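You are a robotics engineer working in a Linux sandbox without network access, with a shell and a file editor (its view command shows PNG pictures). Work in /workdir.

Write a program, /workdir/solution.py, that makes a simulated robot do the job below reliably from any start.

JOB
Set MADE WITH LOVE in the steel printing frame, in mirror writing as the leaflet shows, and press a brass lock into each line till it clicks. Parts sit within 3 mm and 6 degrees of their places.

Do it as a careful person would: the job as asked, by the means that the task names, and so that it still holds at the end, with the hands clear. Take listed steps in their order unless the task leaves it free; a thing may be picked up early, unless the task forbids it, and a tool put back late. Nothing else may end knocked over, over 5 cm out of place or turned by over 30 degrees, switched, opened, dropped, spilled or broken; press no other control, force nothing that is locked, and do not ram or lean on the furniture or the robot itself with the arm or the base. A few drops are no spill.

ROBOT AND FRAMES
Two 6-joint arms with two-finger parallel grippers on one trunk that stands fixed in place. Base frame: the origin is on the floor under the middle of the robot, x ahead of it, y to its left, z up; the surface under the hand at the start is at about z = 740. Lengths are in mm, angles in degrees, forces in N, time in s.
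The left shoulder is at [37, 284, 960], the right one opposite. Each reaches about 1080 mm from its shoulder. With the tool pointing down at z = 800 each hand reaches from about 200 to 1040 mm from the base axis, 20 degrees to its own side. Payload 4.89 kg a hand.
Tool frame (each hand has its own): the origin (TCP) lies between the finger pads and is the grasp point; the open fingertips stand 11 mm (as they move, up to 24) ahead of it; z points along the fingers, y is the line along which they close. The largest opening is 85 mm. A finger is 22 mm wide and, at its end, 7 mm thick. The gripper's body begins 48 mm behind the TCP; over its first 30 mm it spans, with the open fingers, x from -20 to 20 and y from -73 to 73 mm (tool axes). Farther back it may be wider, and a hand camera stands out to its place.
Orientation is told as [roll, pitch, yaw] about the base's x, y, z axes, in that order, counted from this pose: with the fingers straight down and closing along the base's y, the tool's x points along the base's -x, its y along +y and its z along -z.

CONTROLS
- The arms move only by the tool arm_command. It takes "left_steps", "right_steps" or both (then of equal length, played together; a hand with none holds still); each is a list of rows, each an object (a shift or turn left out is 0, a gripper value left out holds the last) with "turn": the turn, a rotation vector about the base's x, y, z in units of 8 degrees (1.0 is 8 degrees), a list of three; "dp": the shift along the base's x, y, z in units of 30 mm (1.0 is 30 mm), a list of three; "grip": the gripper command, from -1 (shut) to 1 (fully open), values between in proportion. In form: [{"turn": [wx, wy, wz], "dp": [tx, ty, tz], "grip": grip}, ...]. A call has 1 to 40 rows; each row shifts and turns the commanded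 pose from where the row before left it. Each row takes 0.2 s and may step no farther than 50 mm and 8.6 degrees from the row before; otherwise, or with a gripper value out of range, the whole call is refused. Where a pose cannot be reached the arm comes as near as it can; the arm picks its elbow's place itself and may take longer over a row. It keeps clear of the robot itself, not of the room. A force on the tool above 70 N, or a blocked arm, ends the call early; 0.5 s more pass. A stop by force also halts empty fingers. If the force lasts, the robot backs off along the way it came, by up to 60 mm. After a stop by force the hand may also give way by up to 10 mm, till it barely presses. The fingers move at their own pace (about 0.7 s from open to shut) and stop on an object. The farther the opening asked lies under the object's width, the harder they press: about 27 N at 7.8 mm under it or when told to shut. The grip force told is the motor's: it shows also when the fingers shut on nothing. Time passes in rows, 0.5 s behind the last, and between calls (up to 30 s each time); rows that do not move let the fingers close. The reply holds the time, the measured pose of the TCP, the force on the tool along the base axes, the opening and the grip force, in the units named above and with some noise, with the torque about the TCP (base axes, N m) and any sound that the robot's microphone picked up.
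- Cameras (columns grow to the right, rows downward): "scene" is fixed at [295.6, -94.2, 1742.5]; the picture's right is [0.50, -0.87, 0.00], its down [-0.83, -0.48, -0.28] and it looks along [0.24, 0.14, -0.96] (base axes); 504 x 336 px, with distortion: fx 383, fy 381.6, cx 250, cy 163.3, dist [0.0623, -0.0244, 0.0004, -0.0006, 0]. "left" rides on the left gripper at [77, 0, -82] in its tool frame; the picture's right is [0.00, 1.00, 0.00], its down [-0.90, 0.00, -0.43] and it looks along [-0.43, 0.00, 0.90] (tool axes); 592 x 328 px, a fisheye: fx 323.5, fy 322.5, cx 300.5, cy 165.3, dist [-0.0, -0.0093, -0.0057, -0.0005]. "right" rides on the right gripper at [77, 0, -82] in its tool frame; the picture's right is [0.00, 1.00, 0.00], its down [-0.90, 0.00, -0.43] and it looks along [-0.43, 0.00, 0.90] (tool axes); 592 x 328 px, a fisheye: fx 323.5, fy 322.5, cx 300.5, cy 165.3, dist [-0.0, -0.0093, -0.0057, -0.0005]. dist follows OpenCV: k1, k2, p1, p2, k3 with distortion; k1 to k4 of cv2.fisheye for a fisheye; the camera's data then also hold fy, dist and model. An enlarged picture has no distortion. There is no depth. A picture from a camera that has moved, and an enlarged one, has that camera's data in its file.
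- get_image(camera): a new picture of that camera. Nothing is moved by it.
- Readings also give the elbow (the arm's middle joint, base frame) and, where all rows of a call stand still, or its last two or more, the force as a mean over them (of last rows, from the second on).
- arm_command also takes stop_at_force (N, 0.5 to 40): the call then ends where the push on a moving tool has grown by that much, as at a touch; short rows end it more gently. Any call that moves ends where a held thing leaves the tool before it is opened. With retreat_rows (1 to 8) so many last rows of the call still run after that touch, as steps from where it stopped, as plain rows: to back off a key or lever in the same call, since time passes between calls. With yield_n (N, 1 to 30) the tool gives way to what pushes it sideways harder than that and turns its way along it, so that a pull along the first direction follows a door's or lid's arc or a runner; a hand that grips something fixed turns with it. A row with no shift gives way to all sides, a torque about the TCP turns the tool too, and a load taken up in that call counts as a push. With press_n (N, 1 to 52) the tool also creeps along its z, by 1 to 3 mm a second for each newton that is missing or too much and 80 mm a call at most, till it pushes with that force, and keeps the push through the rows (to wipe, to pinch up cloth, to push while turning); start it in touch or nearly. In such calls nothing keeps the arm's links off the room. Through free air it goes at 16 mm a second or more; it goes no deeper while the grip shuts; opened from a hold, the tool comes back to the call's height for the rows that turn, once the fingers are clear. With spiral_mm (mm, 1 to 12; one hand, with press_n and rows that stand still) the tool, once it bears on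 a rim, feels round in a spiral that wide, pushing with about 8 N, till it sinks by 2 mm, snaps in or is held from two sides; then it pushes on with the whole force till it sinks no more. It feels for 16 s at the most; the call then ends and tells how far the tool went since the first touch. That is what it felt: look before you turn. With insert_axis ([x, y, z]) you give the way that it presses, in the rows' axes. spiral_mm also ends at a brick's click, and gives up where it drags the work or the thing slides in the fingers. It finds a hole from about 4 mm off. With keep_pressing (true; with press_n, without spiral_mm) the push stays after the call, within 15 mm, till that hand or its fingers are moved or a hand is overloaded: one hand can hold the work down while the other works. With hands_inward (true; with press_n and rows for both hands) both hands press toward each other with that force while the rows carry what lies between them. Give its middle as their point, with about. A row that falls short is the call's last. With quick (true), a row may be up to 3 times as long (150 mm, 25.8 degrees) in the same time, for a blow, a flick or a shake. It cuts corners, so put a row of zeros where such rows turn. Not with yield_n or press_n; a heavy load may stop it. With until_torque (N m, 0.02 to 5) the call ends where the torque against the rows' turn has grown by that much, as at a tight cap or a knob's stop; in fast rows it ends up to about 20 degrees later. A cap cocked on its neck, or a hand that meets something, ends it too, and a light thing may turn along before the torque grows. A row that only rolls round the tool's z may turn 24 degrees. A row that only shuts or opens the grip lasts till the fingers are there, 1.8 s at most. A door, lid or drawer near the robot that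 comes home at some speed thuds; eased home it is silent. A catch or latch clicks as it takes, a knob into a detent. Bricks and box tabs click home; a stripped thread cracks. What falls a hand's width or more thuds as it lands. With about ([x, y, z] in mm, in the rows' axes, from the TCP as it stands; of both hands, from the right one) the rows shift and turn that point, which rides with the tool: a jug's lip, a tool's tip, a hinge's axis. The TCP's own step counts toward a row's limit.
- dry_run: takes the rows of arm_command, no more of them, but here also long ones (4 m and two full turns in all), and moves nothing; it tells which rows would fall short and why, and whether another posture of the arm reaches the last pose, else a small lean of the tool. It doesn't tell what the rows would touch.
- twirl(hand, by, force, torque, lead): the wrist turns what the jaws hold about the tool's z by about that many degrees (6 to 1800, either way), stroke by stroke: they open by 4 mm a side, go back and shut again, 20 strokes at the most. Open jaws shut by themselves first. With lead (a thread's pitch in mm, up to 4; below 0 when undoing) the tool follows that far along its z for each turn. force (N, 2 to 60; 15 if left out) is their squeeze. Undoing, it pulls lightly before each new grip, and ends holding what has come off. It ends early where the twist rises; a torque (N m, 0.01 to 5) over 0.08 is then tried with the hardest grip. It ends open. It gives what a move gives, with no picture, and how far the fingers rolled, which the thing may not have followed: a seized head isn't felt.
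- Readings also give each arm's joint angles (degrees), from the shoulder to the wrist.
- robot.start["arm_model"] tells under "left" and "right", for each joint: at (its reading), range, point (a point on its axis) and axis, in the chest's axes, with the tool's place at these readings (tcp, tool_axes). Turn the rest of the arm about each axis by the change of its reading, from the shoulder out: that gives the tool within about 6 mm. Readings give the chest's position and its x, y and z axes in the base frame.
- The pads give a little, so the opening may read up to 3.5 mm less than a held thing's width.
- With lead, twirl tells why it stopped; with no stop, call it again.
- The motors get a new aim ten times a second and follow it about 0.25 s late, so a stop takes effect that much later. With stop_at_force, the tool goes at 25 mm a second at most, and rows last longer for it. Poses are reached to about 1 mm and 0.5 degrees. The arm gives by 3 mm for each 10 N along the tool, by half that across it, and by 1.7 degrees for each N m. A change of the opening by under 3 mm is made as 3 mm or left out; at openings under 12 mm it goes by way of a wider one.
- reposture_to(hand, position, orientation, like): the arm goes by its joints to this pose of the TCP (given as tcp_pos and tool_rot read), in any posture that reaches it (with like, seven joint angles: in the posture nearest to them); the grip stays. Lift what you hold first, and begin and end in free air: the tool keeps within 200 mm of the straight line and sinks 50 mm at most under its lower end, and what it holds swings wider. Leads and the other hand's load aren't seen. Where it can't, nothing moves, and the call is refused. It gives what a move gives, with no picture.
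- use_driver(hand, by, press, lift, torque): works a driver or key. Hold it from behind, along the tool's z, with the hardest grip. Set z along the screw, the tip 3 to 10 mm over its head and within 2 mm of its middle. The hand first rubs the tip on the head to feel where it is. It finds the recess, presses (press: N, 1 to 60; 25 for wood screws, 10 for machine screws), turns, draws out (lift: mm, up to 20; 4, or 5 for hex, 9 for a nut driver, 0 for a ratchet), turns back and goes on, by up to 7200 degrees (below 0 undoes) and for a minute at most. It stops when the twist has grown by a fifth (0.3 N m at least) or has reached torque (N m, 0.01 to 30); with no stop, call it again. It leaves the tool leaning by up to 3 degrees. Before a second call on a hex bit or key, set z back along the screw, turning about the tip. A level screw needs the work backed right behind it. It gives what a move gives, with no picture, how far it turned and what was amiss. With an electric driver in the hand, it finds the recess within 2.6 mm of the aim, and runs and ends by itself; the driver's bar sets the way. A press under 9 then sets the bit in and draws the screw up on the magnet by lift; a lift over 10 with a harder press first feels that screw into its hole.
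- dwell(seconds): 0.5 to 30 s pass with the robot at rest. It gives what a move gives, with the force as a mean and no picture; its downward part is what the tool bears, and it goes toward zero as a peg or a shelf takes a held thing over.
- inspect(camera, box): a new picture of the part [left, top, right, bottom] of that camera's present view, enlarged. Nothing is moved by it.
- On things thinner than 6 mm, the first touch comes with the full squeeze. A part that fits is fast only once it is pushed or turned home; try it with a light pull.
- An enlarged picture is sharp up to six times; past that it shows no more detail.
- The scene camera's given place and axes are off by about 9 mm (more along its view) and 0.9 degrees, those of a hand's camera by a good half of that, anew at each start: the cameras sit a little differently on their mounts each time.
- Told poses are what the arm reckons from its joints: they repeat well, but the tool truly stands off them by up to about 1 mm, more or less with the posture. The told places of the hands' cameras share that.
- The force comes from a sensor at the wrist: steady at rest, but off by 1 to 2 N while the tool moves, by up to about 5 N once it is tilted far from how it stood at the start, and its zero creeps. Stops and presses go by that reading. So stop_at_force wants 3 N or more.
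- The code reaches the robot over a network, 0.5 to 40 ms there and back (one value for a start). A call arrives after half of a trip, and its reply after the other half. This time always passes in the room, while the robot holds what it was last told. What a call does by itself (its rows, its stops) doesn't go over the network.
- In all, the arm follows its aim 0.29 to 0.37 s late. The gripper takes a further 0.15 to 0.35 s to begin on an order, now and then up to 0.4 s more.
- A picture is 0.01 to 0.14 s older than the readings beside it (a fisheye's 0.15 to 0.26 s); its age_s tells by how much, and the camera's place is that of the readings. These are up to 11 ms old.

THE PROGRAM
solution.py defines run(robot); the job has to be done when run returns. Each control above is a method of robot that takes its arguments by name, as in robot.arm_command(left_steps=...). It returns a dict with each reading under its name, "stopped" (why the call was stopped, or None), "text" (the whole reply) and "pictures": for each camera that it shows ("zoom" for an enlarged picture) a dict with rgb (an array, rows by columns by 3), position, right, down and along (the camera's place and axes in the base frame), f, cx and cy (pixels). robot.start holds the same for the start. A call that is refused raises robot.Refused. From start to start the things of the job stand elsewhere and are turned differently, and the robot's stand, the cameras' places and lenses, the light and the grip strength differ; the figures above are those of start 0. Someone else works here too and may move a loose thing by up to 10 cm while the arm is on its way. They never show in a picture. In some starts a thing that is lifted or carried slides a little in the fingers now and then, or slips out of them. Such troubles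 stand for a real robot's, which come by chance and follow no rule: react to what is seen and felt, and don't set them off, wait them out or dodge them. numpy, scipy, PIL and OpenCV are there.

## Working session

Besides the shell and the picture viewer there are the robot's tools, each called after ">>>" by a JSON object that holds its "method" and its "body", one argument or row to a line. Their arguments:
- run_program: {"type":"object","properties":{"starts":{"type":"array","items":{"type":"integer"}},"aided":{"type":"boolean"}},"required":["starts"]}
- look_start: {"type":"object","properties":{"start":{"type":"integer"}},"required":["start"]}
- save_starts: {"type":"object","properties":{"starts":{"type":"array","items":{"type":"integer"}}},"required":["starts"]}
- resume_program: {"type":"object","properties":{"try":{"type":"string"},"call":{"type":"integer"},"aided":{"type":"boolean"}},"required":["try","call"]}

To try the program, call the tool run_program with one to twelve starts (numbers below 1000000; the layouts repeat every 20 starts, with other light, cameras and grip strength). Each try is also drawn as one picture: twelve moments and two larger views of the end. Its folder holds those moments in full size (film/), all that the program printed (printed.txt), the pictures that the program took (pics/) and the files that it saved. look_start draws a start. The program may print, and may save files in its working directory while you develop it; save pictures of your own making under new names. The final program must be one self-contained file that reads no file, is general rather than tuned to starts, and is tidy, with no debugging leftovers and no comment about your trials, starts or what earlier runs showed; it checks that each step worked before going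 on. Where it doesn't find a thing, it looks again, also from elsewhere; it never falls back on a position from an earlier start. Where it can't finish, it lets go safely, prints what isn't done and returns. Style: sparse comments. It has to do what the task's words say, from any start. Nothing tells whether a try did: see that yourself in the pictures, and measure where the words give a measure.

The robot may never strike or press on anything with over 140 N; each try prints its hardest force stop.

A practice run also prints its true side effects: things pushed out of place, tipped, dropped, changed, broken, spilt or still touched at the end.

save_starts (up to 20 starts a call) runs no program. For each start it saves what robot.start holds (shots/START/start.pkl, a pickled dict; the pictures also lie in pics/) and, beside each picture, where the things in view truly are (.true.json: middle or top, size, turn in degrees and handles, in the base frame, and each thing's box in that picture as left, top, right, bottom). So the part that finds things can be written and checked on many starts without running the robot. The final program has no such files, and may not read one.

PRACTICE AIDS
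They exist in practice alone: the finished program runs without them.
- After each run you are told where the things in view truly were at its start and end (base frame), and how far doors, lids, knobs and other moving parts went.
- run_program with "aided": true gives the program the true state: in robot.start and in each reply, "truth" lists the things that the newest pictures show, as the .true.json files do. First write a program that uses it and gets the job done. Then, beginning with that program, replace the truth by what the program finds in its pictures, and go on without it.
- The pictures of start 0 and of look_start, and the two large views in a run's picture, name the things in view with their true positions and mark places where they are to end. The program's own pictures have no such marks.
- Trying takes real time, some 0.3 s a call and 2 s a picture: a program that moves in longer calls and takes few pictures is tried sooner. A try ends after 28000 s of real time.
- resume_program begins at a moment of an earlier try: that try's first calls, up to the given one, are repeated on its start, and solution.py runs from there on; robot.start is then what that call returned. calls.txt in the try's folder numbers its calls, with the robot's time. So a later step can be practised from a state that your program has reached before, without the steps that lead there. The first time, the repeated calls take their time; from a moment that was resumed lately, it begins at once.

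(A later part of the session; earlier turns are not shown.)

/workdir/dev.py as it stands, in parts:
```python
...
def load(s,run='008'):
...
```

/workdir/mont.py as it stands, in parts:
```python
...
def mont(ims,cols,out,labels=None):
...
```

```bash
cd /workdir; cut -c1-230 runs/009_start41/log.txt | grep -v "^\[[0-9]*\] grip" | sed -n '245,400p' | grep -v "   fit" | cut -c1-210
```

```text
[392] measure_load  left -> None [ 4.2 -0.2 23.5] [  0.   0. 180.] 
[394] feel left ([660.8 -84.4 791.9] y110.9 L0.0) 5 5 -> False | [660.9 -85.1 792. ] F[0.1, 0.5, 0.5] w24.0 g29.1   
[395] feel left ([661.  -85.1 772.9] y110.9 L0.0) 5 1.8 -> True | [660.9 -85.  780.2] F[0.1, 0.8, 0.4] w24.0 g29.3  stopped in row 9 (left hand): the force on the tool changed by as much 
[396] feel left ([658.1 -77.6 780.2] y110.7 L0.3) 4 0.8 -> True | [659.  -80.2 781. ] F[1.5, -0.9, -0.4] w24.0 g29.3  stopped in row 10 (left hand): the force on the tool changed by as muc 
[398] set_in  left <E [-79.  -41.8   1. ] y0.0 T0 cinf s0.00 n0> -> None  
[399] inspect_slot  left <E [-79.  -41.8   1. ] y0.0 T0 cinf s0.00 n0> -> True  
[399] fill  <E [-79.  -41.8   1. ] y0.0 T0 cinf s0.00 n0> -> None  
[399] plan_setting  right <lock [ 634.8 -275.9  757.5] y172.5 T0 c27 s0.96 n2> <lock [-97.   41.8   0.5] y0.0 T0 cinf s0.00 n0> -> G([-5.   0.  25.8] z[ 0.  0. -1.] w24 o39 c20)  
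[405] feel right ([ 639.8 -276.4  783.1] y172.5 L0.0) 6 4 -> False | [ 640.  -276.7  782.6] F[0.3, 0.2, 0.3] w38.7 g0.1   
[407] feel right ([ 640.1 -276.6  794.7] y172.7 L0.2) 12 4 -> False | [ 640.  -276.7  794.7] F[-0.1, -0.1, -1.1] w24.0 g28.2   
[408] pick  right <lock [ 634.8 -275.8  757.3] y172.5 T0 c31 s0.93 n3> G([-5.   0.  25.8] z[ 0.  0. -1.] w24 o39 c20) -> None  
[410] sight  right [587.7 -10.5 754.7] -69.14813013346682 -> ([590.3 -17.4 754.7] y110.8 L0.0)  
[412] measure_load  right -> None [ 4.8 -0.2 26.4] [  4.9  -0.  179.9] 
[414] feel right ([ 588.6 -130.2  794.9] y110.8 L3.1) 5 5 -> False | [ 589.3 -130.5  794.6] F[0.3, -0.3, -0.2] w24.0 g28.5   
[415] feel right ([ 586.4 -122.9  794.6] y110.8 L3.3) 4 0.8 -> True | [ 587.1 -125.   795.4] F[1.8, -1.7, -0.7] w24.0 g28.2  stopped in row 11 (right hand): the force on the tool changed by as mu 
[416] feel right ([ 586.7 -125.3  775.9] y110.8 L3.1) 5 1.8 -> True | [ 587.1 -126.2  782.8] F[1.7, -2.7, 1.6] w24.0 g28.7  stopped in row 9 (right hand): the force on the tool changed by as muc 
[417] play {'press_n': 22} | [ 587.1 -126.6  779.4] F[-4.7, -6.6, 20.6] w24.0 g28.3 snap  
[420] set_in  right <lock [-97.   41.8   0.5] y0.0 T0 cinf s0.00 n0> -> None  
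[421] inspect_slot  right <lock [-97.   41.8   0.5] y0.0 T0 cinf s0.00 n0> -> True  
[421] fill  <lock [-97.   41.8   0.5] y0.0 T0 cinf s0.00 n0> -> None  
[421] plan_setting  left <lock [729.8 240.3 757.4] y-113.5 T1 c41 s0.95 n2> <lock [-97.    0.    0.5] y0.0 T0 cinf s0.00 n0> -> G([-5.   0.  25.8] z[ 0.  0. -1.] w24 o39 c20)  
[427] feel left ([731.9 244.9 783.1] y-113.2 L0.0) 6 4 -> False | [731.8 245.1 782.6] F[0.0, 0.7, 0.0] w38.7 g0.0   
[429] feel left ([731.8 245.2 794.7] y-113.1 L0.4) 12 4 -> False | [731.9 245.2 794.5] F[0.2, 0.1, -1.2] w24.0 g28.4   
[430] pick  left <lock [729.9 240.3 757.3] y-113.2 T0 c44 s0.90 n3> G([-5.   0.  25.8] z[ 0.  0. -1.] w24 o39 c20) -> None  
[432] sight  left [587.7 -10.5 755. ] -69.20433118559643 -> ([590.4 -16.8 754.4] y110.7 L0.0)  
[434] measure_load  left -> None [ 4.8 -0.2 26.1] [  0.   0. 180.] 
[436] feel left ([ 628.2 -116.2  794. ] y110.7 L0.0) 5 5 -> False | [ 628.9 -116.2  794.8] F[0.2, 0.8, -0.7] w24.0 g28.9   
[437] feel left ([ 626.1 -108.8  794.8] y110.6 L0.3) 4 0.8 -> False | [ 626.9 -110.5  795.2] F[1.3, -1.4, -0.4] w24.0 g28.6   
[438] feel left ([ 626.2 -111.   775. ] y110.7 L0.0) 5 1.8 -> True | [ 625.7 -110.9  782.3] F[1.3, -2.5, -0.7] w24.0 g28.2  stopped in row 10 (left hand): the force on the tool changed by as muc 
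[439] play {'press_n': 22} | [ 626.  -110.9  779.2] F[-3.1, -1.5, 20.3] w24.0 g29.3   
[442] set_in  left <lock [-97.    0.    0.5] y0.0 T0 cinf s0.00 n0> -> None  
[443] inspect_slot  left <lock [-97.    0.    0.5] y0.0 T0 cinf s0.00 n0> -> True  
[446] feel left ([ 626.6 -112.7  785.2] y110.7 L0.0) 5 2.5 -> True | [ 627.1 -112.7  789.2] F[0.5, 0.8, 1.0] w0.0 g22.6  stopped in row 15 (left hand): the force on the tool changed by as muc 
[447] play {'press_n': 30} | [ 627.5 -114.2  789.1] F[-7.1, 3.0, 31.6] w0.0 g19.0 snap  
[449] press_home  left <lock [-97.    0.    0.5] y0.0 T0 cinf s0.00 n0> -> None  
[449] fill  <lock [-97.    0.    0.5] y0.0 T0 cinf s0.00 n0> -> None  
[449] plan_setting  right <lock [ 801.8 -248.7  751.5] y95.1 T90 c44 s0.84 n2> <lock [-96.  -41.8   0.5] y0.0 T0 cinf s0.00 n0> -> None  
[449] plan_setting  left <lock [ 801.8 -248.7  751.5] y95.1 T90 c44 s0.84 n2> <lock [-96.  -41.8   0.5] y0.0 T0 cinf s0.00 n0> -> None  
[449] plan_turning  right <lock [ 801.8 -248.7  751.5] y95.1 T90 c44 s0.84 n2> -> G([  0.  -17.5  17.5] z[ 0.   0.7 -0.7] w16.0 o31.0 c26) ([ 713.2 -256.8  767. ] y150.0 L45.0)  
[455] feel right ([ 784.3 -250.1  768.7] y-175.5 L45.0) 6 4 -> False | [ 785.1 -249.9  768.8] F[0.8, -0.3, -1.0] w32.0 g0.0   
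[457] feel right ([ 785.  -249.9  780.7] y-175.2 L45.1) 12 4 -> False | [ 784.8 -250.   780.4] F[0.2, -0.3, -2.3] w16.0 g28.7   
[458] pick  right <lock [ 801.8 -248.8  751.2] y94.5 T90 c50 s0.78 n3> G([  0.  -17.5  17.5] z[ 0.   0.7 -0.7] w16.0 o31.0 c26) -> None  
[460] feel right ([ 713.2 -256.8  785. ] y150.0 L45.0) 5 10 -> False | [ 713.1 -256.8  785.4] F[1.0, 0.2, 0.6] w16.0 g28.5   
[461] feel right ([ 713.2 -256.8  761. ] y150.0 L45.0) 5 2 -> True | [ 713.7 -256.6  774.5] F[1.2, 0.2, 1.6] w16.0 g29.0  stopped in row 9 (right hand): the force on the tool changed by as muc 
[463] feel right ([ 725.9 -263.7  788.7] y150.1 L44.9) 10 5 -> False | [ 724.7 -263.5  788. ] F[0.9, 0.3, 1.0] w31.4 g0.2   
[468] examine  [ 698.6 -247.7  757.6] -> <lock [ 698.4 -248.2  757.3] y59.9 T0 c34 s0.93 n2>  
[468] put_down  right ([ 713.2 -256.8  767. ] y150.0 L45.0) -> None  
[468] fill  <lock [-96.  -41.8   0.5] y0.0 T0 cinf s0.00 n0> -> None  
[468] plan_setting  right <lock [ 698.4 -248.2  757.3] y-120.1 T0 c34 s0.93 n2> <lock [-96.  -41.8   0.5] y0.0 T0 cinf s0.00 n0> -> G([-5.   0.  25.8] z[ 0.  0. -1.] w24 o39 c20)  
[473] feel right ([ 701.1 -243.8  783.1] y-119.9 L0.0) 6 4 -> False | [ 700.3 -244.4  782.9] F[0.1, 0.0, 0.4] w39.0 g0.0   
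[475] feel right ([ 700.3 -244.4  795. ] y-119.7 L0.1) 12 4 -> False | [ 700.8 -244.2  794.6] F[0.2, -0.2, -1.0] w24.0 g28.6   
[476] pick  right <lock [ 698.6 -248.1  757.3] y-119.9 T0 c42 s0.88 n3> G([-5.   0.  25.8] z[ 0.  0. -1.] w24 o39 c20) -> None  
[478] sight  right [587.8  -9.9 754.7] -69.29524705073382 -> ([590.3 -16.8 754.7] y110.7 L0.0)  
[480] measure_load  right -> None [ 4.1 -0.  25.9] [  0.   0. 180.] 
[482] feel right ([666.3 -99.9 794.1] y110.7 L0.0) 5 5 -> False | [666.4 -99.8 794.4] F[0.2, 0.1, -0.4] w24.0 g28.8   
[483] feel right ([663.8 -92.9 794.4] y110.7 L0.2) 4 0.8 -> True | [664.4 -95.8 794.3] F[1.0, -2.5, -0.8] w24.0 g28.3  stopped in row 10 (right hand): the force on the tool changed by as mu 
[484] feel right ([664.7 -95.6 775.1] y110.7 L0.0) 5 1.8 -> True | [664.9 -95.9 790.1] F[1.0, -1.8, 0.2] w24.0 g29.0  stopped in row 5 (right hand): the force on the tool changed by as muc 
[486] feel right ([ 665.4 -100.2  794.1] y110.7 L0.0) 5 5 -> False | [ 665.6 -100.3  794.3] F[0.2, -0.1, -0.6] w24.0 g29.0   
[487] feel right ([662.9 -93.2 794.3] y110.7 L0.2) 4 0.8 -> True | [663.6 -95.8 794.5] F[1.0, -1.9, 0.0] w24.0 g28.8  stopped in row 11 (right hand): the force on the tool changed by as mu 
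[488] feel right ([663.8 -95.8 775.1] y110.7 L0.0) 5 1.8 -> True | [663.8 -96.  790.1] F[0.8, -1.3, 0.0] w24.0 g28.7  stopped in row 6 (right hand): the force on the tool changed by as muc 
[490] feel right ([667.3 -99.5 794.1] y110.7 L0.0) 5 5 -> False | [667.1 -99.5 794.7] F[0.3, -0.3, -1.0] w24.0 g28.8   
[491] feel right ([664.5 -92.5 794.7] y110.7 L0.2) 4 0.8 -> True | [665.5 -94.9 794.6] F[1.2, -2.1, -0.6] w24.0 g28.4  stopped in row 11 (right hand): the force on the tool changed by as mu 
[492] feel right ([665.6 -95.1 775.1] y110.7 L0.0) 5 1.8 -> True | [665.7 -95.  790. ] F[0.9, -1.3, 0.8] w24.0 g28.7  stopped in row 5 (right hand): the force on the tool changed by as muc 
[494] feel right ([ 664.5 -100.6  794.1] y110.7 L0.0) 5 5 -> False | [ 664.4 -100.3  794.4] F[0.4, 0.2, -0.5] w24.0 g28.4   
[495] feel right ([661.9 -93.6 794.4] y110.6 L0.3) 4 0.8 -> True | [662.3 -96.8 793.8] F[1.6, -1.7, -0.2] w24.0 g29.2  stopped in row 9 (right hand): the force on the tool changed by as muc 
[496] feel right ([663.  -96.6 775.1] y110.7 L0.0) 5 1.8 -> True | [662.6 -96.9 790. ] F[0.7, -0.7, 0.2] w24.0 g28.7  stopped in row 5 (right hand): the force on the tool changed by as muc 
[498] feel right ([668.2 -99.2 794.1] y110.7 L0.0) 5 5 -> False | [668.8 -99.4 794.7] F[0.3, -0.4, -0.6] w24.0 g28.6   
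[499] feel right ([666.  -92.  794.7] y110.6 L0.3) 4 0.8 -> True | [666.9 -94.4 794.4] F[0.9, -2.5, -0.7] w24.0 g28.5  stopped in row 12 (right hand): the force on the tool changed by as mu 
[500] feel right ([666.6 -94.8 775.1] y110.7 L0.0) 5 1.8 -> True | [667.  -94.5 789.9] F[0.4, -1.4, 0.7] w24.0 g28.9  stopped in row 6 (right hand): the force on the tool changed by as muc 
[501] set_in  right <lock [-96.  -41.8   0.5] y0.0 T0 cinf s0.00 n0> TROUBLE the lock does not enter its line
[501] fill  <lock [-96.  -41.8   0.5] y0.0 T0 cinf s0.00 n0> TROUBLE the lock does not enter its line
[504] feel right ([ 672.1 -224.   793.4] y180.0 L0.0) 5 10 -> False | [ 672.1 -223.9  793.9] F[0.2, 0.2, -0.4] w24.0 g28.7   
[505] feel right ([ 672.1 -224.   769.4] y180.0 L0.0) 5 2 -> True | [ 672.2 -224.   783.1] F[1.0, -0.3, 1.4] w24.0 g28.9  stopped in row 9 (right hand): the force on the tool changed by as muc 
[511] examine  [ 668.2 -224.   757.2] -> <lock [ 668.2 -224.2  757.5] y179.3 T1 c39 s0.93 n2>  
[511] put_down  right ([ 672.1 -224.   775.4] y180.0 L0.0) -> None  
[511] let_go  -> None  
[533] sight  right [587.7  -9.9 755. ] -> ([590.1 -16.6 754.7] y110.6 L0.0)  
[533] survey  -> None NFl (array([902.7, -48.4, 835. ]), array([246. , 162.3,  30. ])) 1.9s
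[533] plan_setting  right <lock [ 668.2 -224.2  757.5] y179.3 T1 c39 s0.93 n2> <lock [-96.  -41.8   0.5] y0.0 T0 cinf s0.00 n0> -> G([-5.   0.  25.8] z[ 0.  0. -1.] w24 o39 c20)  
[538] feel right ([ 673.3 -224.1  783.2] y179.5 L0.0) 6 4 -> False | [ 672.9 -224.   783.6] F[0.3, -0.1, -0.2] w39.0 g0.0   
[540] feel right ([ 673.  -223.9  795.8] y179.5 L0.4) 12 4 -> False | [ 672.6 -224.   795. ] F[0.2, -0.1, -0.9] w24.0 g28.5   
[541] pick  right <lock [ 668.3 -224.1  757.4] y179.5 T0 c37 s0.93 n3> G([-5.   0.  25.8] z[ 0.  0. -1.] w24 o39 c20) -> None  
[543] sight  right [587.5  -9.7 755. ] -69.37775289176797 -> ([590.1 -16.6 754.7] y110.6 L0.0)  
[545] measure_load  right -> None [ 4.  -0.1 27.7] [  0.   0. 180.] 
[547] feel right ([666.1 -99.6 795.9] y110.6 L0.0) 5 5 -> False | [ 666.2 -100.1  796.6] F[0.2, 0.0, -0.6] w24.0 g28.8   
[548] feel right ([663.4 -92.7 796.6] y110.6 L0.2) 4 0.8 -> True | [664.9 -96.  796.7] F[0.8, -2.2, -0.6] w24.0 g29.0  stopped in row 9 (right hand): the force on the tool changed by as muc 
[549] feel right ([664.8 -96.1 776.9] y110.6 L0.0) 5 1.8 -> True | [664.8 -96.4 790.9] F[0.6, -0.8, 1.1] w24.0 g28.8  stopped in row 7 (right hand): the force on the tool changed by as muc 
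[551] feel right ([ 665.2 -100.   795.9] y110.6 L0.0) 5 5 -> False | [ 665.7 -100.2  796.4] F[0.8, 0.1, -0.8] w24.0 g28.6   
[552] feel right ([662.9 -92.8 796.4] y110.6 L0.1) 4 0.8 -> True | [663.9 -96.  796.6] F[1.0, -2.4, -0.6] w24.0 g29.0  stopped in row 11 (right hand): the force on the tool changed by as mu 
[553] feel right ([663.8 -96.3 776.9] y110.6 L0.0) 5 1.8 -> True | [664.  -96.2 791.1] F[0.7, -1.2, 0.1] w24.0 g28.5  stopped in row 6 (right hand): the force on the tool changed by as muc 
[555] feel right ([667.1 -99.3 795.9] y110.6 L0.0) 5 5 -> False | [666.8 -99.6 796. ] F[0.0, 0.2, -0.8] w24.0 g29.0   
[556] feel right ([664.1 -92.5 796. ] y111.0 L0.2) 4 0.8 -> True | [665.6 -95.6 795.8] F[0.4, -2.3, -0.7] w24.0 g28.6  stopped in row 10 (right hand): the force on the tool changed by as mu 
[557] feel right ([665.7 -95.7 776.9] y110.6 L0.0) 5 1.8 -> True | [665.4 -96.  781.8] F[0.9, -1.5, 0.4] w24.0 g28.8  stopped in row 11 (right hand): the force on the tool changed by as mu 
[558] play {'press_n': 22} | [665.3 -95.7 778.7] F[-5.1, -3.2, 22.4] w24.0 g28.9   
[561] set_in  right <lock [-96.  -41.8   0.5] y0.0 T0 cinf s0.00 n0> -> None  
[562] inspect_slot  right <lock [-96.  -41.8   0.5] y0.0 T0 cinf s0.00 n0> -> True  
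[565] feel right ([665.  -96.9 785.5] y110.6 L0.0) 5 2.5 -> True | [665.6 -97.  788.7] F[0.1, -0.3, 0.6] w0.0 g22.6  stopped in row 16 (right hand): the force on the tool changed by as mu 
[566] play {'press_n': 30} | [665.7 -97.  788.5] F[-8.2, -4.0, 30.6] w0.0 g19.0   
[567] play {'press_n': 45} | [665.8 -96.9 788.4] F[-12.0, -5.7, 43.9] w0.0 g18.8   
[569] press_home  right <lock [-96.  -41.8   0.5] y0.0 T0 cinf s0.00 n0> -> None  
[569] fill  <lock [-96.  -41.8   0.5] y0.0 T0 cinf s0.00 n0> TROUBLE the lock did not click
[570] let_go  -> None  
[592] sight  right [587.5  -9.7 755. ] -> ([590.5 -16.6 754.7] y110.7 L0.0)  
[601] examine  [668. -96. 758.] -> <lock [663.8 -91.1 756.4] y109.6 T8 c73 s0.68 n4>  
[601] survey  -> None NFl (array([897.4, -53.3, 825.5]), array([241.2, 150.8,  30. ])) 2.9s
[601] plan_setting  right <lock [663.8 -91.1 756.4] y109.6 T8 c73 s0.68 n4> <lock [-96.  -41.8   0.5] y0.0 T0 cinf s0.00 n0> -> None  
[601] plan_setting  left <lock [663.8 -91.1 756.4] y109.6 T8 c73 s0.68 n4> <lock [-96.  -41.8   0.5] y0.0 T0 cinf s0.00 n0> -> None  
[601] plan_turning  right <lock [663.8 -91.1 756.4] y109.6 T8 c73 s0.68 n4> -> None  
[601] plan_turning  left <lock [663.8 -91.1 756.4] y109.6 T8 c73 s0.68 n4> -> None  
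[601] fill  <lock [-96.  -41.8   0.5] y0.0 T0 cinf s0.00 n0> TROUBLE there is no room to grasp the lock
[603] feel right ([ 682.2 -120.8  889.8] y-60.1 L14.1) 10 5 -> False | [ 682.3 -121.   890.4] F[0.8, 0.2, -0.3] w84.8 g0.1   
[603] let_go  -> None  
[625] sight  right [587.9  -9.7 755. ] -> ([590.4 -16.6 754.7] y110.7 L0.0)  
[633] examine  [668. -96. 758.] -> <lock [663.8 -90.8 756.2] y109.1 T8 c72 s0.68 n4>  
[633] survey  -> None NFl (array([896.2, -45.3, 825. ]), array([233.6, 148.5,  30. ])) 2.9s
[633] plan_setting  right <lock [663.8 -90.8 756.2] y109.1 T8 c72 s0.68 n4> <lock [-96.  -41.8   0.5] y0.0 T0 cinf s0.00 n0> -> None  
[633] plan_setting  left <lock [663.8 -90.8 756.2] y109.1 T8 c72 s0.68 n4> <lock [-96.  -41.8   0.5] y0.0 T0 cinf s0.00 n0> -> None  
[633] plan_turning  right <lock [663.8 -90.8 756.2] y109.1 T8 c72 s0.68 n4> -> None  
[633] plan_turning  left <lock [663.8 -90.8 756.2] y109.1 T8 c72 s0.68 n4> -> None  
[633] fill  <lock [-96.  -41.8   0.5] y0.0 T0 cinf s0.00 n0> TROUBLE there is no room to grasp the lock
[635] feel right ([ 682.8 -121.6  891.3] y-59.7 L14.0) 10 5 -> False | [ 682.7 -121.9  891.2] F[0.4, 0.2, 0.1] w84.8 g0.0   
[635] let_go  -> None  
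[657] sight  right [587.8  -9.7 755. ] -> ([590.4 -16.4 754.7] y110.7 L0.0)  
[665] examine  [666. -96. 758.] -> None  
[665] survey  -> None NF (array([899.6, -34.7, 830.2]), array([240.8, 156.5,  30. ])) 2.9s
[665] fill  <lock [-96.  -41.8   0.5] y0.0 T0 cinf s0.00 n0> TROUBLE no lock was found
[667] feel right ([ 683.3 -121.1  892.3] y-60.1 L13.9) 10 5 -> False | [ 683.3 -121.3  892.1] F[0.8, 0.1, -0.1] w84.8 g0.1   
[667] let_go  -> None  
[689] sight  right [587.8  -9.5 755. ] -> ([590.4 -16.5 754.7] y110.7 L0.0)  
[697] examine  [668. -96. 758.] -> None  
[697] survey  -> None NF (array([896.7, -33.7, 825. ]), array([229.5, 149.8,  30. ])) 2.9s
[697] fill  <lock [-96.  -41.8   0.5] y0.0 T0 cinf s0.00 n0> TROUBLE no lock was found
[699] feel right ([ 683.  -120.1  891.7] y-60.3 L13.9) 10 5 -> False | [ 683.4 -119.4  891.6] F[0.4, 0.2, -0.1] w84.8 g0.0   
[699] let_go  -> None  
[721] sight  right [587.7  -9.6 755. ] -> ([590.3 -16.4 754.7] y110.6 L0.0)  
[729] examine  [668. -96. 758.] -> None  
[729] survey  -> None NF (array([896.2, -41.1, 824.2]), array([247.4, 149.2,  30. ])) 2.8s
[729] fill  <lock [-96.  -41.8   0.5] y0.0 T0 cinf s0.00 n0> TROUBLE no lock was found
[731] feel right ([ 682.8 -121.2  891. ] y-60.2 L13.6) 10 5 -> False | [ 683.1 -120.9  890.9] F[0.4, 0.6, -0.5] w84.8 g0.0   
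[731] let_go  -> None  
[753] sight  right [587.7  -9.4 755. ] -> ([590.3 -16.3 754.7] y110.7 L0.0)  
[761] examine  [666. -96. 758.] -> None  
```

```bash
cd /workdir; grep -E "examine|survey|TRUE|TROUBLE" runs/009_start44/log.txt | cut -c1-170 | head -50; grep -E "TRUE|TROUBLE|play|turning|put_down" runs/009_start47/log.txt | cut -c1-200
```

```text
[50] examine  [654. 204. 758.] -> <A [652.7 206.5 760.2] y-167.4 T1 c93 s0.87 n1>  
[52] examine  [688. 288. 758.] -> <H [687.  289.2 759.2] y-44.4 T0 c110 s0.93 n1>  
[54] examine  [694. 382. 758.] -> <O [694.  381.9 760.6] y-124.0 T1 c124 s0.88 n1>  
[56] examine  [614. 330. 758.] -> <E [614.2 329.9 760.4] y-81.8 T0 c86 s0.96 n1>  
[58] examine  [578. 390. 758.] -> <N [578.7 390.8 756.6] y83.8 T1 c89 s0.91 n1>  
[60] examine  [506. 372. 758.] -> <W [506.3 373.5 758.8] y104.8 T1 c129 s0.87 n1>  
[64] examine  [432. 304. 758.] -> <lock [431.8 305.4 752.8] y-108.4 T90 c61 s0.78 n2>  
[66] examine  [556. 244. 758.] -> <D [557.3 245.1 758.6] y-68.0 T1 c89 s0.95 n1>  
[68] examine  [484. 172. 758.] -> <T [485.2 172.8 752.9] y162.0 T1 c74 s0.90 n1>  
[71] examine  [454. -20. 758.] -> <E [453.3 -20.7 750.9] y-144.8 T0 c125 s0.94 n1>  
[73] examine  [ 534. -168.  758.] -> <I [ 532.4 -167.   758.6] y177.6 T1 c83 s0.95 n1>  
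[75] examine  [ 568. -238.  758.] -> <F [ 567.7 -237.7  759.5] y-85.5 T0 c95 s0.93 n1>  
[79] examine  [ 610. -218.  758.] -> <lock [ 609.8 -218.3  757.2] y166.3 T1 c43 s0.89 n2>  
[83] examine  [ 634. -172.  758.] -> <lock [ 634.2 -172.8  756.4] y87.9 T1 c31 s0.92 n2>  
[85] examine  [ 640. -128.  758.] -> <M [ 638.8 -127.8  758.1] y17.8 T0 c136 s0.94 n1>  
[89] examine  [666. -22. 758.] -> <F [667.9 -22.1 748.8] y92.4 T89 c96 s0.77 n2>  
[91] examine  [ 482. -248.  758.] -> <V [ 477.6 -248.8  759.9] y-172.2 T1 c126 s0.88 n1>  
[91] survey  -> None AHOENWlDTEIFllMFV (array([856.9,  65.2, 854.9]), array([239.8, 185.4,  30. ])) 8.2s
[271] fill  <L [-11.5 -41.8   1. ] y0.0 T0 cinf s0.00 n0> TROUBLE no L was found
[293] survey  -> None OENlFllFV (array([851.6,  68.6, 847.3]), array([237.1, 176.2,  30. ])) 2.1s
[293] fill  <L [-11.5 -41.8   1. ] y0.0 T0 cinf s0.00 n0> TROUBLE no L was found
[317] survey  -> None OENlFllFV (array([845.1,  61.4, 838.3]), array([243.7, 165. ,  30. ])) 1.9s
[317] fill  <L [-11.5 -41.8   1. ] y0.0 T0 cinf s0.00 n0> TROUBLE no L was found
[345] examine  [666. -22. 758.] -> <F [667.8 -22.1 748.3] y78.5 T89 c100 s0.71 n2>  
[349] examine  [ 634. -172.  758.] -> <lock [ 633.8 -172.7  756.8] y87.9 T2 c44 s0.88 n2>  
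[353] examine  [ 610. -218.  758.] -> <lock [ 609.7 -218.7  757. ] y166.3 T1 c39 s0.89 n2>  
[355] examine  [ 568. -238.  758.] -> <F [ 568.4 -237.3  758.9] y-85.2 T1 c95 s0.95 n1>  
[357] examine  [ 480. -248.  758.] -> <V [ 478.6 -248.   760.3] y-171.9 T1 c114 s0.88 n1>  
[362] examine  [432. 304. 758.] -> <lock [431.7 304.8 752.8] y-110.1 T90 c66 s0.83 n2>  
[364] examine  [612. 328. 758.] -> <E [614.3 330.  759.6] y-81.8 T0 c88 s0.97 n1>  
[366] examine  [578. 390. 758.] -> <N [578.9 390.7 756.7] y83.8 T1 c84 s0.91 n1>  
[368] examine  [694. 382. 758.] -> <O [694.4 381.6 760.2] y-124.1 T1 c118 s0.87 n1>  
[368] survey  -> None FllFVlENO (array([859.1,  69.5, 861.4]), array([237.1, 191.2,  30. ])) 4.7s
[368] fill  <L [-11.5 -41.8   1. ] y0.0 T0 cinf s0.00 n0> TROUBLE no L was found
[390] survey  -> None FllFVlENO (array([852.9,  53.5, 849.7]), array([243.9, 178.7,  30. ])) 2.1s
[390] fill  <L [-11.5 -41.8   1. ] y0.0 T0 cinf s0.00 n0> TROUBLE no L was found
[414] survey  -> None FllFVlENO (array([844.9,  45.2, 836.5]), array([252.2, 163. ,  30. ])) 2.0s
[414] fill  <L [-11.5 -41.8   1. ] y0.0 T0 cinf s0.00 n0> TROUBLE no L was found
[442] examine  [666. -22. 758.] -> <F [668.  -22.2 748.1] y-49.9 T90 c92 s0.73 n2>  
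[446] examine  [ 634. -172.  758.] -> <lock [ 633.5 -172.8  757. ] y87.7 T1 c42 s0.91 n2>  
[450] examine  [ 610. -218.  758.] -> <lock [ 609.5 -218.5  757.4] y166.4 T1 c40 s0.91 n2>  
[452] examine  [ 568. -238.  758.] -> <F [ 567.6 -237.7  759.6] y-85.1 T1 c92 s0.95 n1>  
[454] examine  [ 482. -248.  758.] -> <V [ 478.1 -248.7  759.9] y-172.2 T1 c129 s0.88 n1>  
[459] examine  [432. 304. 758.] -> <lock [431.9 304.8 752.7] y-110.2 T90 c63 s0.84 n2>  
[461] examine  [612. 328. 758.] -> <E [614.2 330.  759.7] y-81.8 T0 c88 s0.97 n1>  
[463] examine  [578. 390. 758.] -> <N [578.8 390.7 756.7] y83.8 T1 c89 s0.91 n1>  
[465] examine  [694. 382. 758.] -> <O [694.3 381.8 760.4] y-124.1 T1 c122 s0.88 n1>  
[465] survey  -> None FllFVlENO (array([855.7,  70.8, 854.4]), array([234.8, 184. ,  30. ])) 4.7s
[465] fill  <L [-11.5 -41.8   1. ] y0.0 T0 cinf s0.00 n0> TROUBLE no L was found
[487] survey  -> None FllFVlENO (array([853.6,  57. , 851.1]), array([248. , 179.7,  30. ])) 2.1s
[234] plan_turning  left <H [750.4 263.7 754.4] y-0.9 T64 c93 s0.83 n2> -> G([-21.1   0.    5.6] z[ 1.   0.  -0.3] w24.0 o39.0 c12) ([679.  220.4 773.1] y100.0 L15.0)  
[252] put_down  left ([679.  220.4 773.1] y100.0 L15.0) -> None  
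[252] plan_turning  left <H [678.  225.4 759.3] y-114.6 T90 c82 s0.88 n2> -> G([19.   0.  15.9] z[-0.8  0.  -0.6] w24.0 o39.0 c24) ([663.4 213.8 765.9] y40.0 L50.0)  
[268] put_down  left ([663.4 213.8 765.9] y40.0 L50.0) -> None  
[307] plan_turning  left <O [718.4 173.1 753.6] y31.4 T26 c85 s0.77 n2> -> G([ 0.   9.1 19.6] z[ 0.  -0.4 -0.9] w26.0 o41.0 c12) ([685.9 221.4 769.6] y150.0 L25.0)  
[324] put_down  left ([685.9 221.4 769.6] y150.0 L25.0) -> None  
[400] play {'press_n': 22} | [478.4 119.5 780.3] F[-4.8, 3.5, 20.2] w24.1 g34.6   
[408] play {'press_n': 30} | [478.3 119.  788.7] F[-6.3, 4.0, 29.1] w0.0 g24.7 snap  
[428] play {'press_n': 22} | [465.2  79.5 780.2] F[-8.2, -2.3, 20.8] w24.1 g34.7 snap  
[449] play {'press_n': 22} | [452.5  39.6 780. ] F[-9.2, -1.0, 19.7] w24.1 g34.4 snap  
[459] TRUE letter m block [-16.1  42.1   3. ] 0 0
[459] TRUE letter a block [-40.1  41.6   3. ] 0 0
[459] TRUE letter d block [-61.3  42.1   3. ] 0 0
[459] TRUE letter e block [-80.3 -41.9   3. ] 0 0
[459] TRUE letter w block [-18.3   0.4   3. ] 0 0
[459] TRUE letter i block [-39.2  -0.1   3. ] 0 0
[459] TRUE letter t block [-55.  -0.   3.] 0 0
[459] TRUE letter h block [-78.1  -0.1   3. ] -180 0
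[459] TRUE letter l block [-12.  -41.8   3. ] 0 0
[459] TRUE letter o block [-32.9 -42.2   3. ] -180 0
[459] TRUE letter v block [-59.1 -42.3   3. ] 0 0
[459] TRUE letter e block [-80.   41.3   3. ] 0 0
[459] TRUE brass lock [-99.   41.4   1. ] -180 0
[459] TRUE brass lock [-98.  -42.4   1. ] -179 0
[459] TRUE brass lock [-99.   -0.6   1. ] 0 0
```

```bash
cd /workdir; grep TRUE runs/009_start41/log.txt; grep -n -E "^(55[0-9]|56[0-9])" runs/009_start41/calls.txt | cut -c1-200; ls runs/009_start41/pics | tail -70 | tr '\n' ' '; ls runs/009_start41/film; cat mont.py
```

```text
[869] TRUE letter m block [-15.5  41.6   3. ] 0 0
[869] TRUE letter a block [-40.2  41.4   3. ] 0 0
[869] TRUE letter d block [-61.3  42.1   3. ] 0 0
[869] TRUE letter e block [-79.7 -41.9   3. ] 0 0
[869] TRUE letter w block [-17.7  -0.4   3. ] 0 0
[869] TRUE letter i block [-38.8   0.2   3. ] 0 0
[869] TRUE letter t block [-55.   0.   3.] 0 0
[869] TRUE letter h block [-77.5   0.1   3. ] 0 0
[869] TRUE letter l block [-11.3 -42.5   3. ] 0 0
[869] TRUE letter o block [-33.4 -41.5   3. ] -180 0
[869] TRUE letter v block [-59.4 -42.2   3. ] 0 0
[869] TRUE letter e block [-79.7  41.6   3. ] 0 0
[869] TRUE brass lock [-98.7   0.7   1. ] 0 0
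[869] TRUE brass lock [-96.8 -41.8   0. ] -180 180
[869] TRUE brass lock [-97.7  42.1   1. ] 0 0
550:550 866.1 s arm_command
551:551 867.4 s arm_command
552:552 870.0 s arm_command
553:553 871.9 s arm_command
554:554 873.3 s arm_command
555:555 874.8 s arm_command
556:556 877.4 s arm_command
557:557 880.1 s arm_command
558:558 882.3 s arm_command
559:559 885.0 s arm_command
560:560 886.7 s arm_command
561:561 888.0 s arm_command
562:562 888.0 s inspect
563:563 889.5 s arm_command
564:564 890.8 s arm_command
565:565 894.5 s arm_command
566:566 896.8 s arm_command
567:567 899.0 s arm_command
568:568 900.5 s arm_command
569:569 902.0 s arm_command
847_right.json 847_right.png 849_zoom.json 849_zoom.png 851_zoom.json 851_zoom.png 853_zoom.json 853_zoom.png 855_zoom.json 855_zoom.png 857_zoom.json 857_zoom.png 863_left.json 863_left.png 866_left.json 866_left.png 868_left.json 868_left.png 870_left.json 870_left.png 874_right.json 874_right.png 876_right.json 876_right.png 878_right.json 878_right.png 880_right.json 880_right.png 882_zoom.json 882_zoom.png 884_zoom.json 884_zoom.png 886_zoom.json 886_zoom.png 888_zoom.json 888_zoom.png 890_zoom.json 890_zoom.png 896_left.json 896_left.png 898_left.json 898_left.png 900_left.json 900_left.png 902_left.json 902_left.png 906_right.json 906_right.png 908_right.json 908_right.png 910_right.json 910_right.png 912_right.json 912_right.png 914_zoom.json 914_zoom.png 917_zoom.json 917_zoom.png 919_zoom.json 919_zoom.png 921_zoom.json 921_zoom.png 923_zoom.json 923_zoom.png 925_zoom.json 925_zoom.png 928_zoom.json 928_zoom.png 933_left.json 933_left.png 00_0s.png
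01_50s.png
02_87s.png
03_143s.png
04_225s.png
05_315s.png
06_486s.png
07_633s.png
08_780s.png
09_963s.png
10_1124s.png
11_1350s.png
import sys,cv2,numpy as np
def mont(ims,cols,out,labels=None):
    h=max(i.shape[0] for i in ims);w=max(i.shape[1] for i in ims)
    rows=(len(ims)+cols-1)//cols
    M=np.zeros((rows*h,cols*w,3),np.uint8)
    for k,i in enumerate(ims):
        i=i.copy()
        if i.ndim==2: i=np.dstack([i]*3)
        if labels: cv2.putText(i,str(labels[k]),(3,14),0,0.45,(0,255,255),1)
        M[k//cols*h:k//cols*h+i.shape[0],k%cols*w:k%cols*w+i.shape[1]]=i
    cv2.imwrite(out,M)
if __name__=='__main__':
    out,cols=sys.argv[1],int(sys.argv[2])
    mont([cv2.imread(f) for f in sys.argv[3:]],cols,out,[f.split('/')[-1] for f in sys.argv[3:]])
```

```bash
cd /workdir; ls runs/009_start41/pics | grep png | sed -n '1,75p' | tr '\n' ' '; python - <<'E'
import pickle
d=pickle.load(open('runs/009_start41/log.pkl','rb'))
for s in d['shots']:
    if s['point'] is not None and (s['call']<95 or 400<s['call']<570): print(s['call'],s['hand'],s['point'].round(0),end=' | ')
E
head -100 runs/009_start41/calls.txt | tail -20
```

```text
000_left.png 000_right.png 000_scene.png 006_left.png 008_left.png 011_left.png 013_left.png 018_right.png 020_right.png 023_right.png 025_right.png 028_zoom.png 030_zoom.png 032_zoom.png 035_zoom.png 037_zoom.png 039_zoom.png 042_zoom.png 046_zoom.png 048_zoom.png 051_zoom.png 053_zoom.png 055_zoom.png 058_zoom.png 060_zoom.png 063_zoom.png 065_zoom.png 068_zoom.png 070_zoom.png 073_zoom.png 075_zoom.png 077_zoom.png 079_zoom.png 082_zoom.png 086_zoom.png 088_zoom.png 090_zoom.png 093_zoom.png 095_zoom.png 097_zoom.png 100_zoom.png 102_zoom.png 105_zoom.png 107_zoom.png 110_zoom.png 113_zoom.png 122_zoom.png 124_zoom.png 132_zoom.png 137_zoom.png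 145_zoom.png 147_zoom.png 156_zoom.png 159_zoom.png 167_zoom.png 169_zoom.png 177_zoom.png 182_zoom.png 190_zoom.png 192_zoom.png 200_zoom.png 205_zoom.png 209_left.png 211_left.png 213_left.png 216_left.png 220_right.png 222_right.png 224_right.png 226_right.png 229_zoom.png 232_zoom.png 235_zoom.png 243_zoom.png 245_zoom.png 23 right [582.  -5. 755.] | 25 right [582. -11. 755.] | 27 right [582. -11. 755.] | 29 right [582. -11. 755.] | 31 right [582. -11. 755.] | 33 right [582. -11. 755.] | 35 right [582. -11. 755.] | 38 left [588. -11. 755.] | 40 left [588. -11. 755.] | 42 left [588. -11. 755.] | 44 left [588. -11. 755.] | 46 left [588. -11. 755.] | 48 left [588. -11. 755.] | 50 left [686.  56. 758.] | 52 left [682. 172. 758.] | 54 left [730. 240. 758.] | 56 left [731. 240. 755.] | 58 left [770. 166. 758.] | 60 left [686. 284. 758.] | 62 left [618. 248. 758.] | 64 left [608. 288. 758.] | 66 left [550. 246. 758.] | 68 left [596. 170. 758.] | 71 right [ 608. -214.  758.] | 73 right [ 556. -212.  758.] | 75 right [ 504. -222.  758.] | 77 right [ 507. -223.  752.] | 79 right [ 600. -344.  758.] | 81 right [ 618. -388.  758.] | 83 right [ 544. -436.  758.] | 85 right [ 634. -276.  758.] | 87 right [ 635. -276.  756.] | 89 right [ 800. -250.  758.] | 91 right [ 802. -249.  754.] | 94 right [ 598. -343.  760.] | 403 right [ 635. -276.  757.] | 410 right [588. -10. 755.] | 412 right [ 587. -127.  802.] | 421 right [ 586. -123.  755.] | 425 left [730. 240. 757.] | 432 left [588. -10. 755.] | 434 left [ 626. -111.  801.] | 443 left [ 625. -108.  755.] | 453 right [ 802. -249.  752.] | 466 right [ 699. -248.  758.] | 468 right [ 698. -248.  758.] | 471 right [ 698. -248.  757.] | 478 right [588. -10. 755.] | 480 right [665. -96. 802.] | 509 right [ 668. -224.  757.] | 511 right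 [ 669. -224.  756.] | 533 right [588. -10. 755.] | 536 right [ 668. -224.  757.] | 543 right [587. -10. 755.] | 545 right [664. -96. 802.] | 562 right [663. -92. 755.] | 81 103.9 s inspect
82 105.5 s arm_command
83 105.5 s inspect
84 107.8 s arm_command
85 107.8 s inspect
86 111.2 s arm_command
87 111.2 s inspect
88 114.6 s arm_command
89 114.7 s inspect
90 117.6 s arm_command
91 117.6 s inspect
92 119.3 s arm_command
93 121.5 s arm_command
94 121.6 s inspect
95 123.0 s arm_command
96 125.3 s arm_command
97 126.7 s arm_command
98 128.6 s arm_command
99 130.2 s arm_command
100 135.1 s arm_command
```

```bash
cd /workdir; cat > pk.py <<'E'
# pk.py run out cols call... : montage of the pictures taken at these calls
import sys,pickle,glob,cv2
from mont import mont
def files(run):
    d=pickle.load(open(f'runs/{run}/log.pkl','rb'))
    f=sorted(x for x in glob.glob(f'runs/{run}/pics/*.png') if '/000_' not in x)
    f.sort(key=lambda x:int(x.split('/')[-1].split('_')[0]))
    return {s['call']:p for s,p in zip(d['shots'],f)}
if __name__=='__main__':
    F=files(sys.argv[1]); calls=[int(c) for c in sys.argv[4:]]
    ims=[cv2.imread(F[c]) for c in calls]
    ims=[cv2.resize(i,None,fx=330/i.shape[0],fy=330/i.shape[0],interpolation=cv2.INTER_AREA) for i in ims]
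    mont(ims,int(sys.argv[3]),sys.argv[2],calls)
E
python pk.py 009_start41 view/m.png 4 85 87 89 91 453 466 468 471 480 412 421 562
```

```text
(no output)
```

View /workdir/view/m.png

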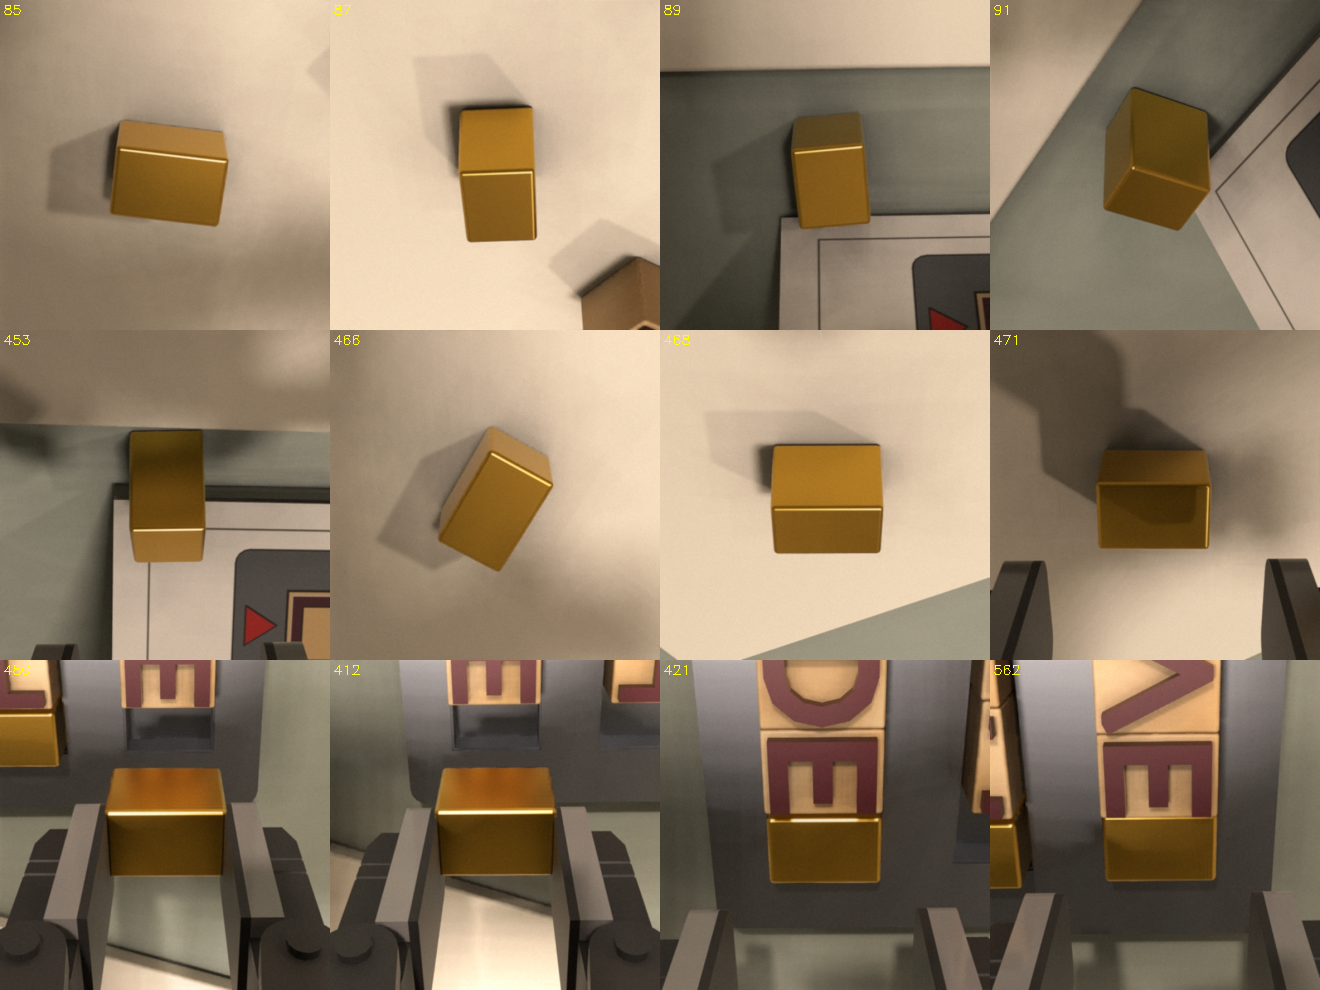

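```bash
cd /workdir; python pk.py 009_start41 view/m.png 4 103 162 123 210 >/dev/null; python pk.py 009_start44 view/m2.png 4 87 89 343 345; python -c "
import cv2,numpy as np
a=cv2.imread('view/m.png');b=cv2.imread('view/m2.png');w=min(a.shape[1],b.shape[1]);cv2.imwrite('view/m.png',np.vstack([a[:,:w],b[:,:w]]))"; cat dev.py t9.py
```

```text
import glob,pickle,sys,cv2,numpy as np
from mont import mont
np.set_printoptions(precision=2,suppress=True,linewidth=170)
for f in sorted(glob.glob('/workdir/src/[a-y]*.py')): exec(compile(open(f).read(),f,'exec'))
def load_old(path,s,calpath=None):
    L=pickle.load(open(path,'rb')); st=pickle.load(open(f'shots/{s}/start.pkl','rb'))
    cams={h:Camera(st,h) for h in HANDS}
    def mk(L):
        V=[]
        for p in L:
            if 'rgb' not in p: continue
            v=View(p,cams[p['hand']],Pose(p['tcp'],p['Rt']),p['width']); v.name=p['name']; v.hand=p['hand']; v.truth=p.get('truth'); V.append(v)
        return V
    V=mk(L); C=mk(pickle.load(open(calpath,'rb'))) if calpath else V
    fr={}
    for h in HANDS:
        o=[v for v in V if v.hand==h and v.name[:4]=='over'] or [View(st['pictures'][h],cams[h],tool_pose(st,h),85)]
        cams[h].balance(o)
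        S=[(v,sight_frame(v)) for v in C if v.hand==h and v.name[:3]=='cal']
        fr[h],rms=calibrate(cams[h],[(v,*r) for v,r in S if r])
        print(s,h,sum(r is not None for v,r in S),len(S),fr[h].p,heading(fr[h].R[:,0]).round(2),rms.round(2),(cams[h].told.inverse()@cams[h].mount).p,[ (lambda r:r and r[0].p.round())(sight_frame(v)) for v in o])
    return V,cams,fr
def overlay(patch,fit,k=1):
    im=cv2.resize(np.clip(patch.rgb*min(3,200/np.percentile(patch.rgb,97)),0,255).astype(np.uint8)[...,::-1],None,fx=k,fy=k,interpolation=cv2.INTER_CUBIC)
    im[cv2.resize(patch.valid,None,fx=k,fy=k)<.5]//=2
    if fit:
        P,_,o,st=patch.edges(fit.shape,fit.pose,1)
        for (u,v),s_ in zip((patch.project(P)+.5)*k-.5,st): cv2.circle(im,(int(round(u)),int(round(v))),0 if k<2 else 1,(0,255,0) if s_>.2 else (255,255,0),-1)
    return im
def maskim(p): return (np.dstack([p.brass,p.solid*.6,p.ink])*255).astype(np.uint8)
def tname(t): return LOCK if 'brass' in t['name'] else t['name'][7].upper()
def judge(f,t):
    c=f.pose(Z*(0 if f.name==LOCK else 1.5)); tilt=angle(f.pose.R[:,2],Z)
    dy=wrap(heading(f.pose.R[:,0])-t['yaw'])
    if len(f.shape.alike)>1: dy=wrap(2*dy)/2
    if f.name==LOCK: tilt=min(tilt,180-tilt)
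    return c-t['centre'],tilt-t['tilt'],dy
def load(s,run='008'):
    L=pickle.load(open(f'runs/{run}_start{s}/log.pkl','rb')); st=pickle.load(open(f'shots/{s%20}/start.pkl','rb'))
    cams={h:Camera(st,h) for h in HANDS}; V=[]
    for p in L[:-1]:
        c=cams[p['hand']]
        if p['name']=='over':
            c.told=c.mount=Pose(p['tcp'],p['Rt']).inverse()@Pose(p['position'],picture_axes(p)) if not hasattr(c,'done') else c.told; c.done=1
        v=View(p,c,Pose(p['tcp'],p['Rt']),p['width']); v.name=p['name']; v.hand=p['hand']; v.truth=p.get('truth'); v.point=p['point']; V.append(v)
    out=[]
    for h in HANDS:
        cams[h].balance([v for v in V if v.hand==h and v.name=='over'])
        S=[(v,sight_frame(v)) for v in V if v.hand==h and v.name=='cal']
        fr,rms=calibrate(cams[h],[(v,*r) for v,r in S if r]); out.append((sum(r is not None for v,r in S),fr,rms))
    return V,cams,out,L[-1]['all']
from dev import *
import time
class R: pass
for s in (20,21,23,24,25,26,27):
    V,cams,out,T=load(s); r=R(); r.start=pickle.load(open(f'shots/{s%20}/start.pkl','rb'))
    j=Job(r); O=[v for v in V if v.name=='over']; j.frame=out[0][1]; j.leaflet=find_leaflet(O)
    solid,j.uneven=top_maps(O,j.leaflet); solid*=1-footprints(j.frame(ARROWS),4)
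    G={}
    for v in V:
        if v.name=='near' and v.truth: G.setdefault(tuple(v.point),[]).append(v)
    j.parts=[recognise([Patch(v,np.array(p)) for v in vs])[0] for p,vs in G.items()]
    print(s,len(blobs(solid)),len(blobs(solid*(1-footprints([f.box.corners for f in j.parts],7)))),np.percentile(j.uneven,[5,20,40]).round(3))
    for p in j.parts:
        slot=next(x for x in SLOTS if x.name==p.name); h=j.hands_for(p.pose.p)[0]; t0=time.time()
        g=j.plan_setting(h,p,slot)
        if g and p.tilt<5 and g.opening==39: continue
        if g: print('  ',p.name,'T%.0f'%p.tilt,'direct',g.opening,round(g.cost)); continue
        pl=j.plan_turning(h,p)
        print('  ',p.name,'T%.0f'%p.tilt,p.pose.p.round(),pl and (round(pl[0].cost),'lean %.0f %.0f'%(lean_of(p.pose@pl[0].pose),lean_of(pl[1])),pl[1].p.round(),round((pl[1]@pl[0].pose.inverse()).R[2,2])),'%.1fs'%(time.time()-t0))
        if pl:
            old=p.pose; p.pose=pl[1]@pl[0].pose.inverse(); g=j.plan_setting(h,p,slot); pl=None if g else j.plan_turning(h,p)
            print('       then',bool(g),pl and ('lean %.0f %.0f'%(lean_of(p.pose@pl[0].pose),lean_of(pl[1])),round(pl[0].cost),round((pl[1]@pl[0].pose.inverse()).R[2,2]))); p.pose=old
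    if s==24: cv2.imwrite('view/a.png',np.dstack([solid*255,(j.uneven<.012)*120,np.clip(j.uneven*3000,0,255)]).astype(np.uint8))
```

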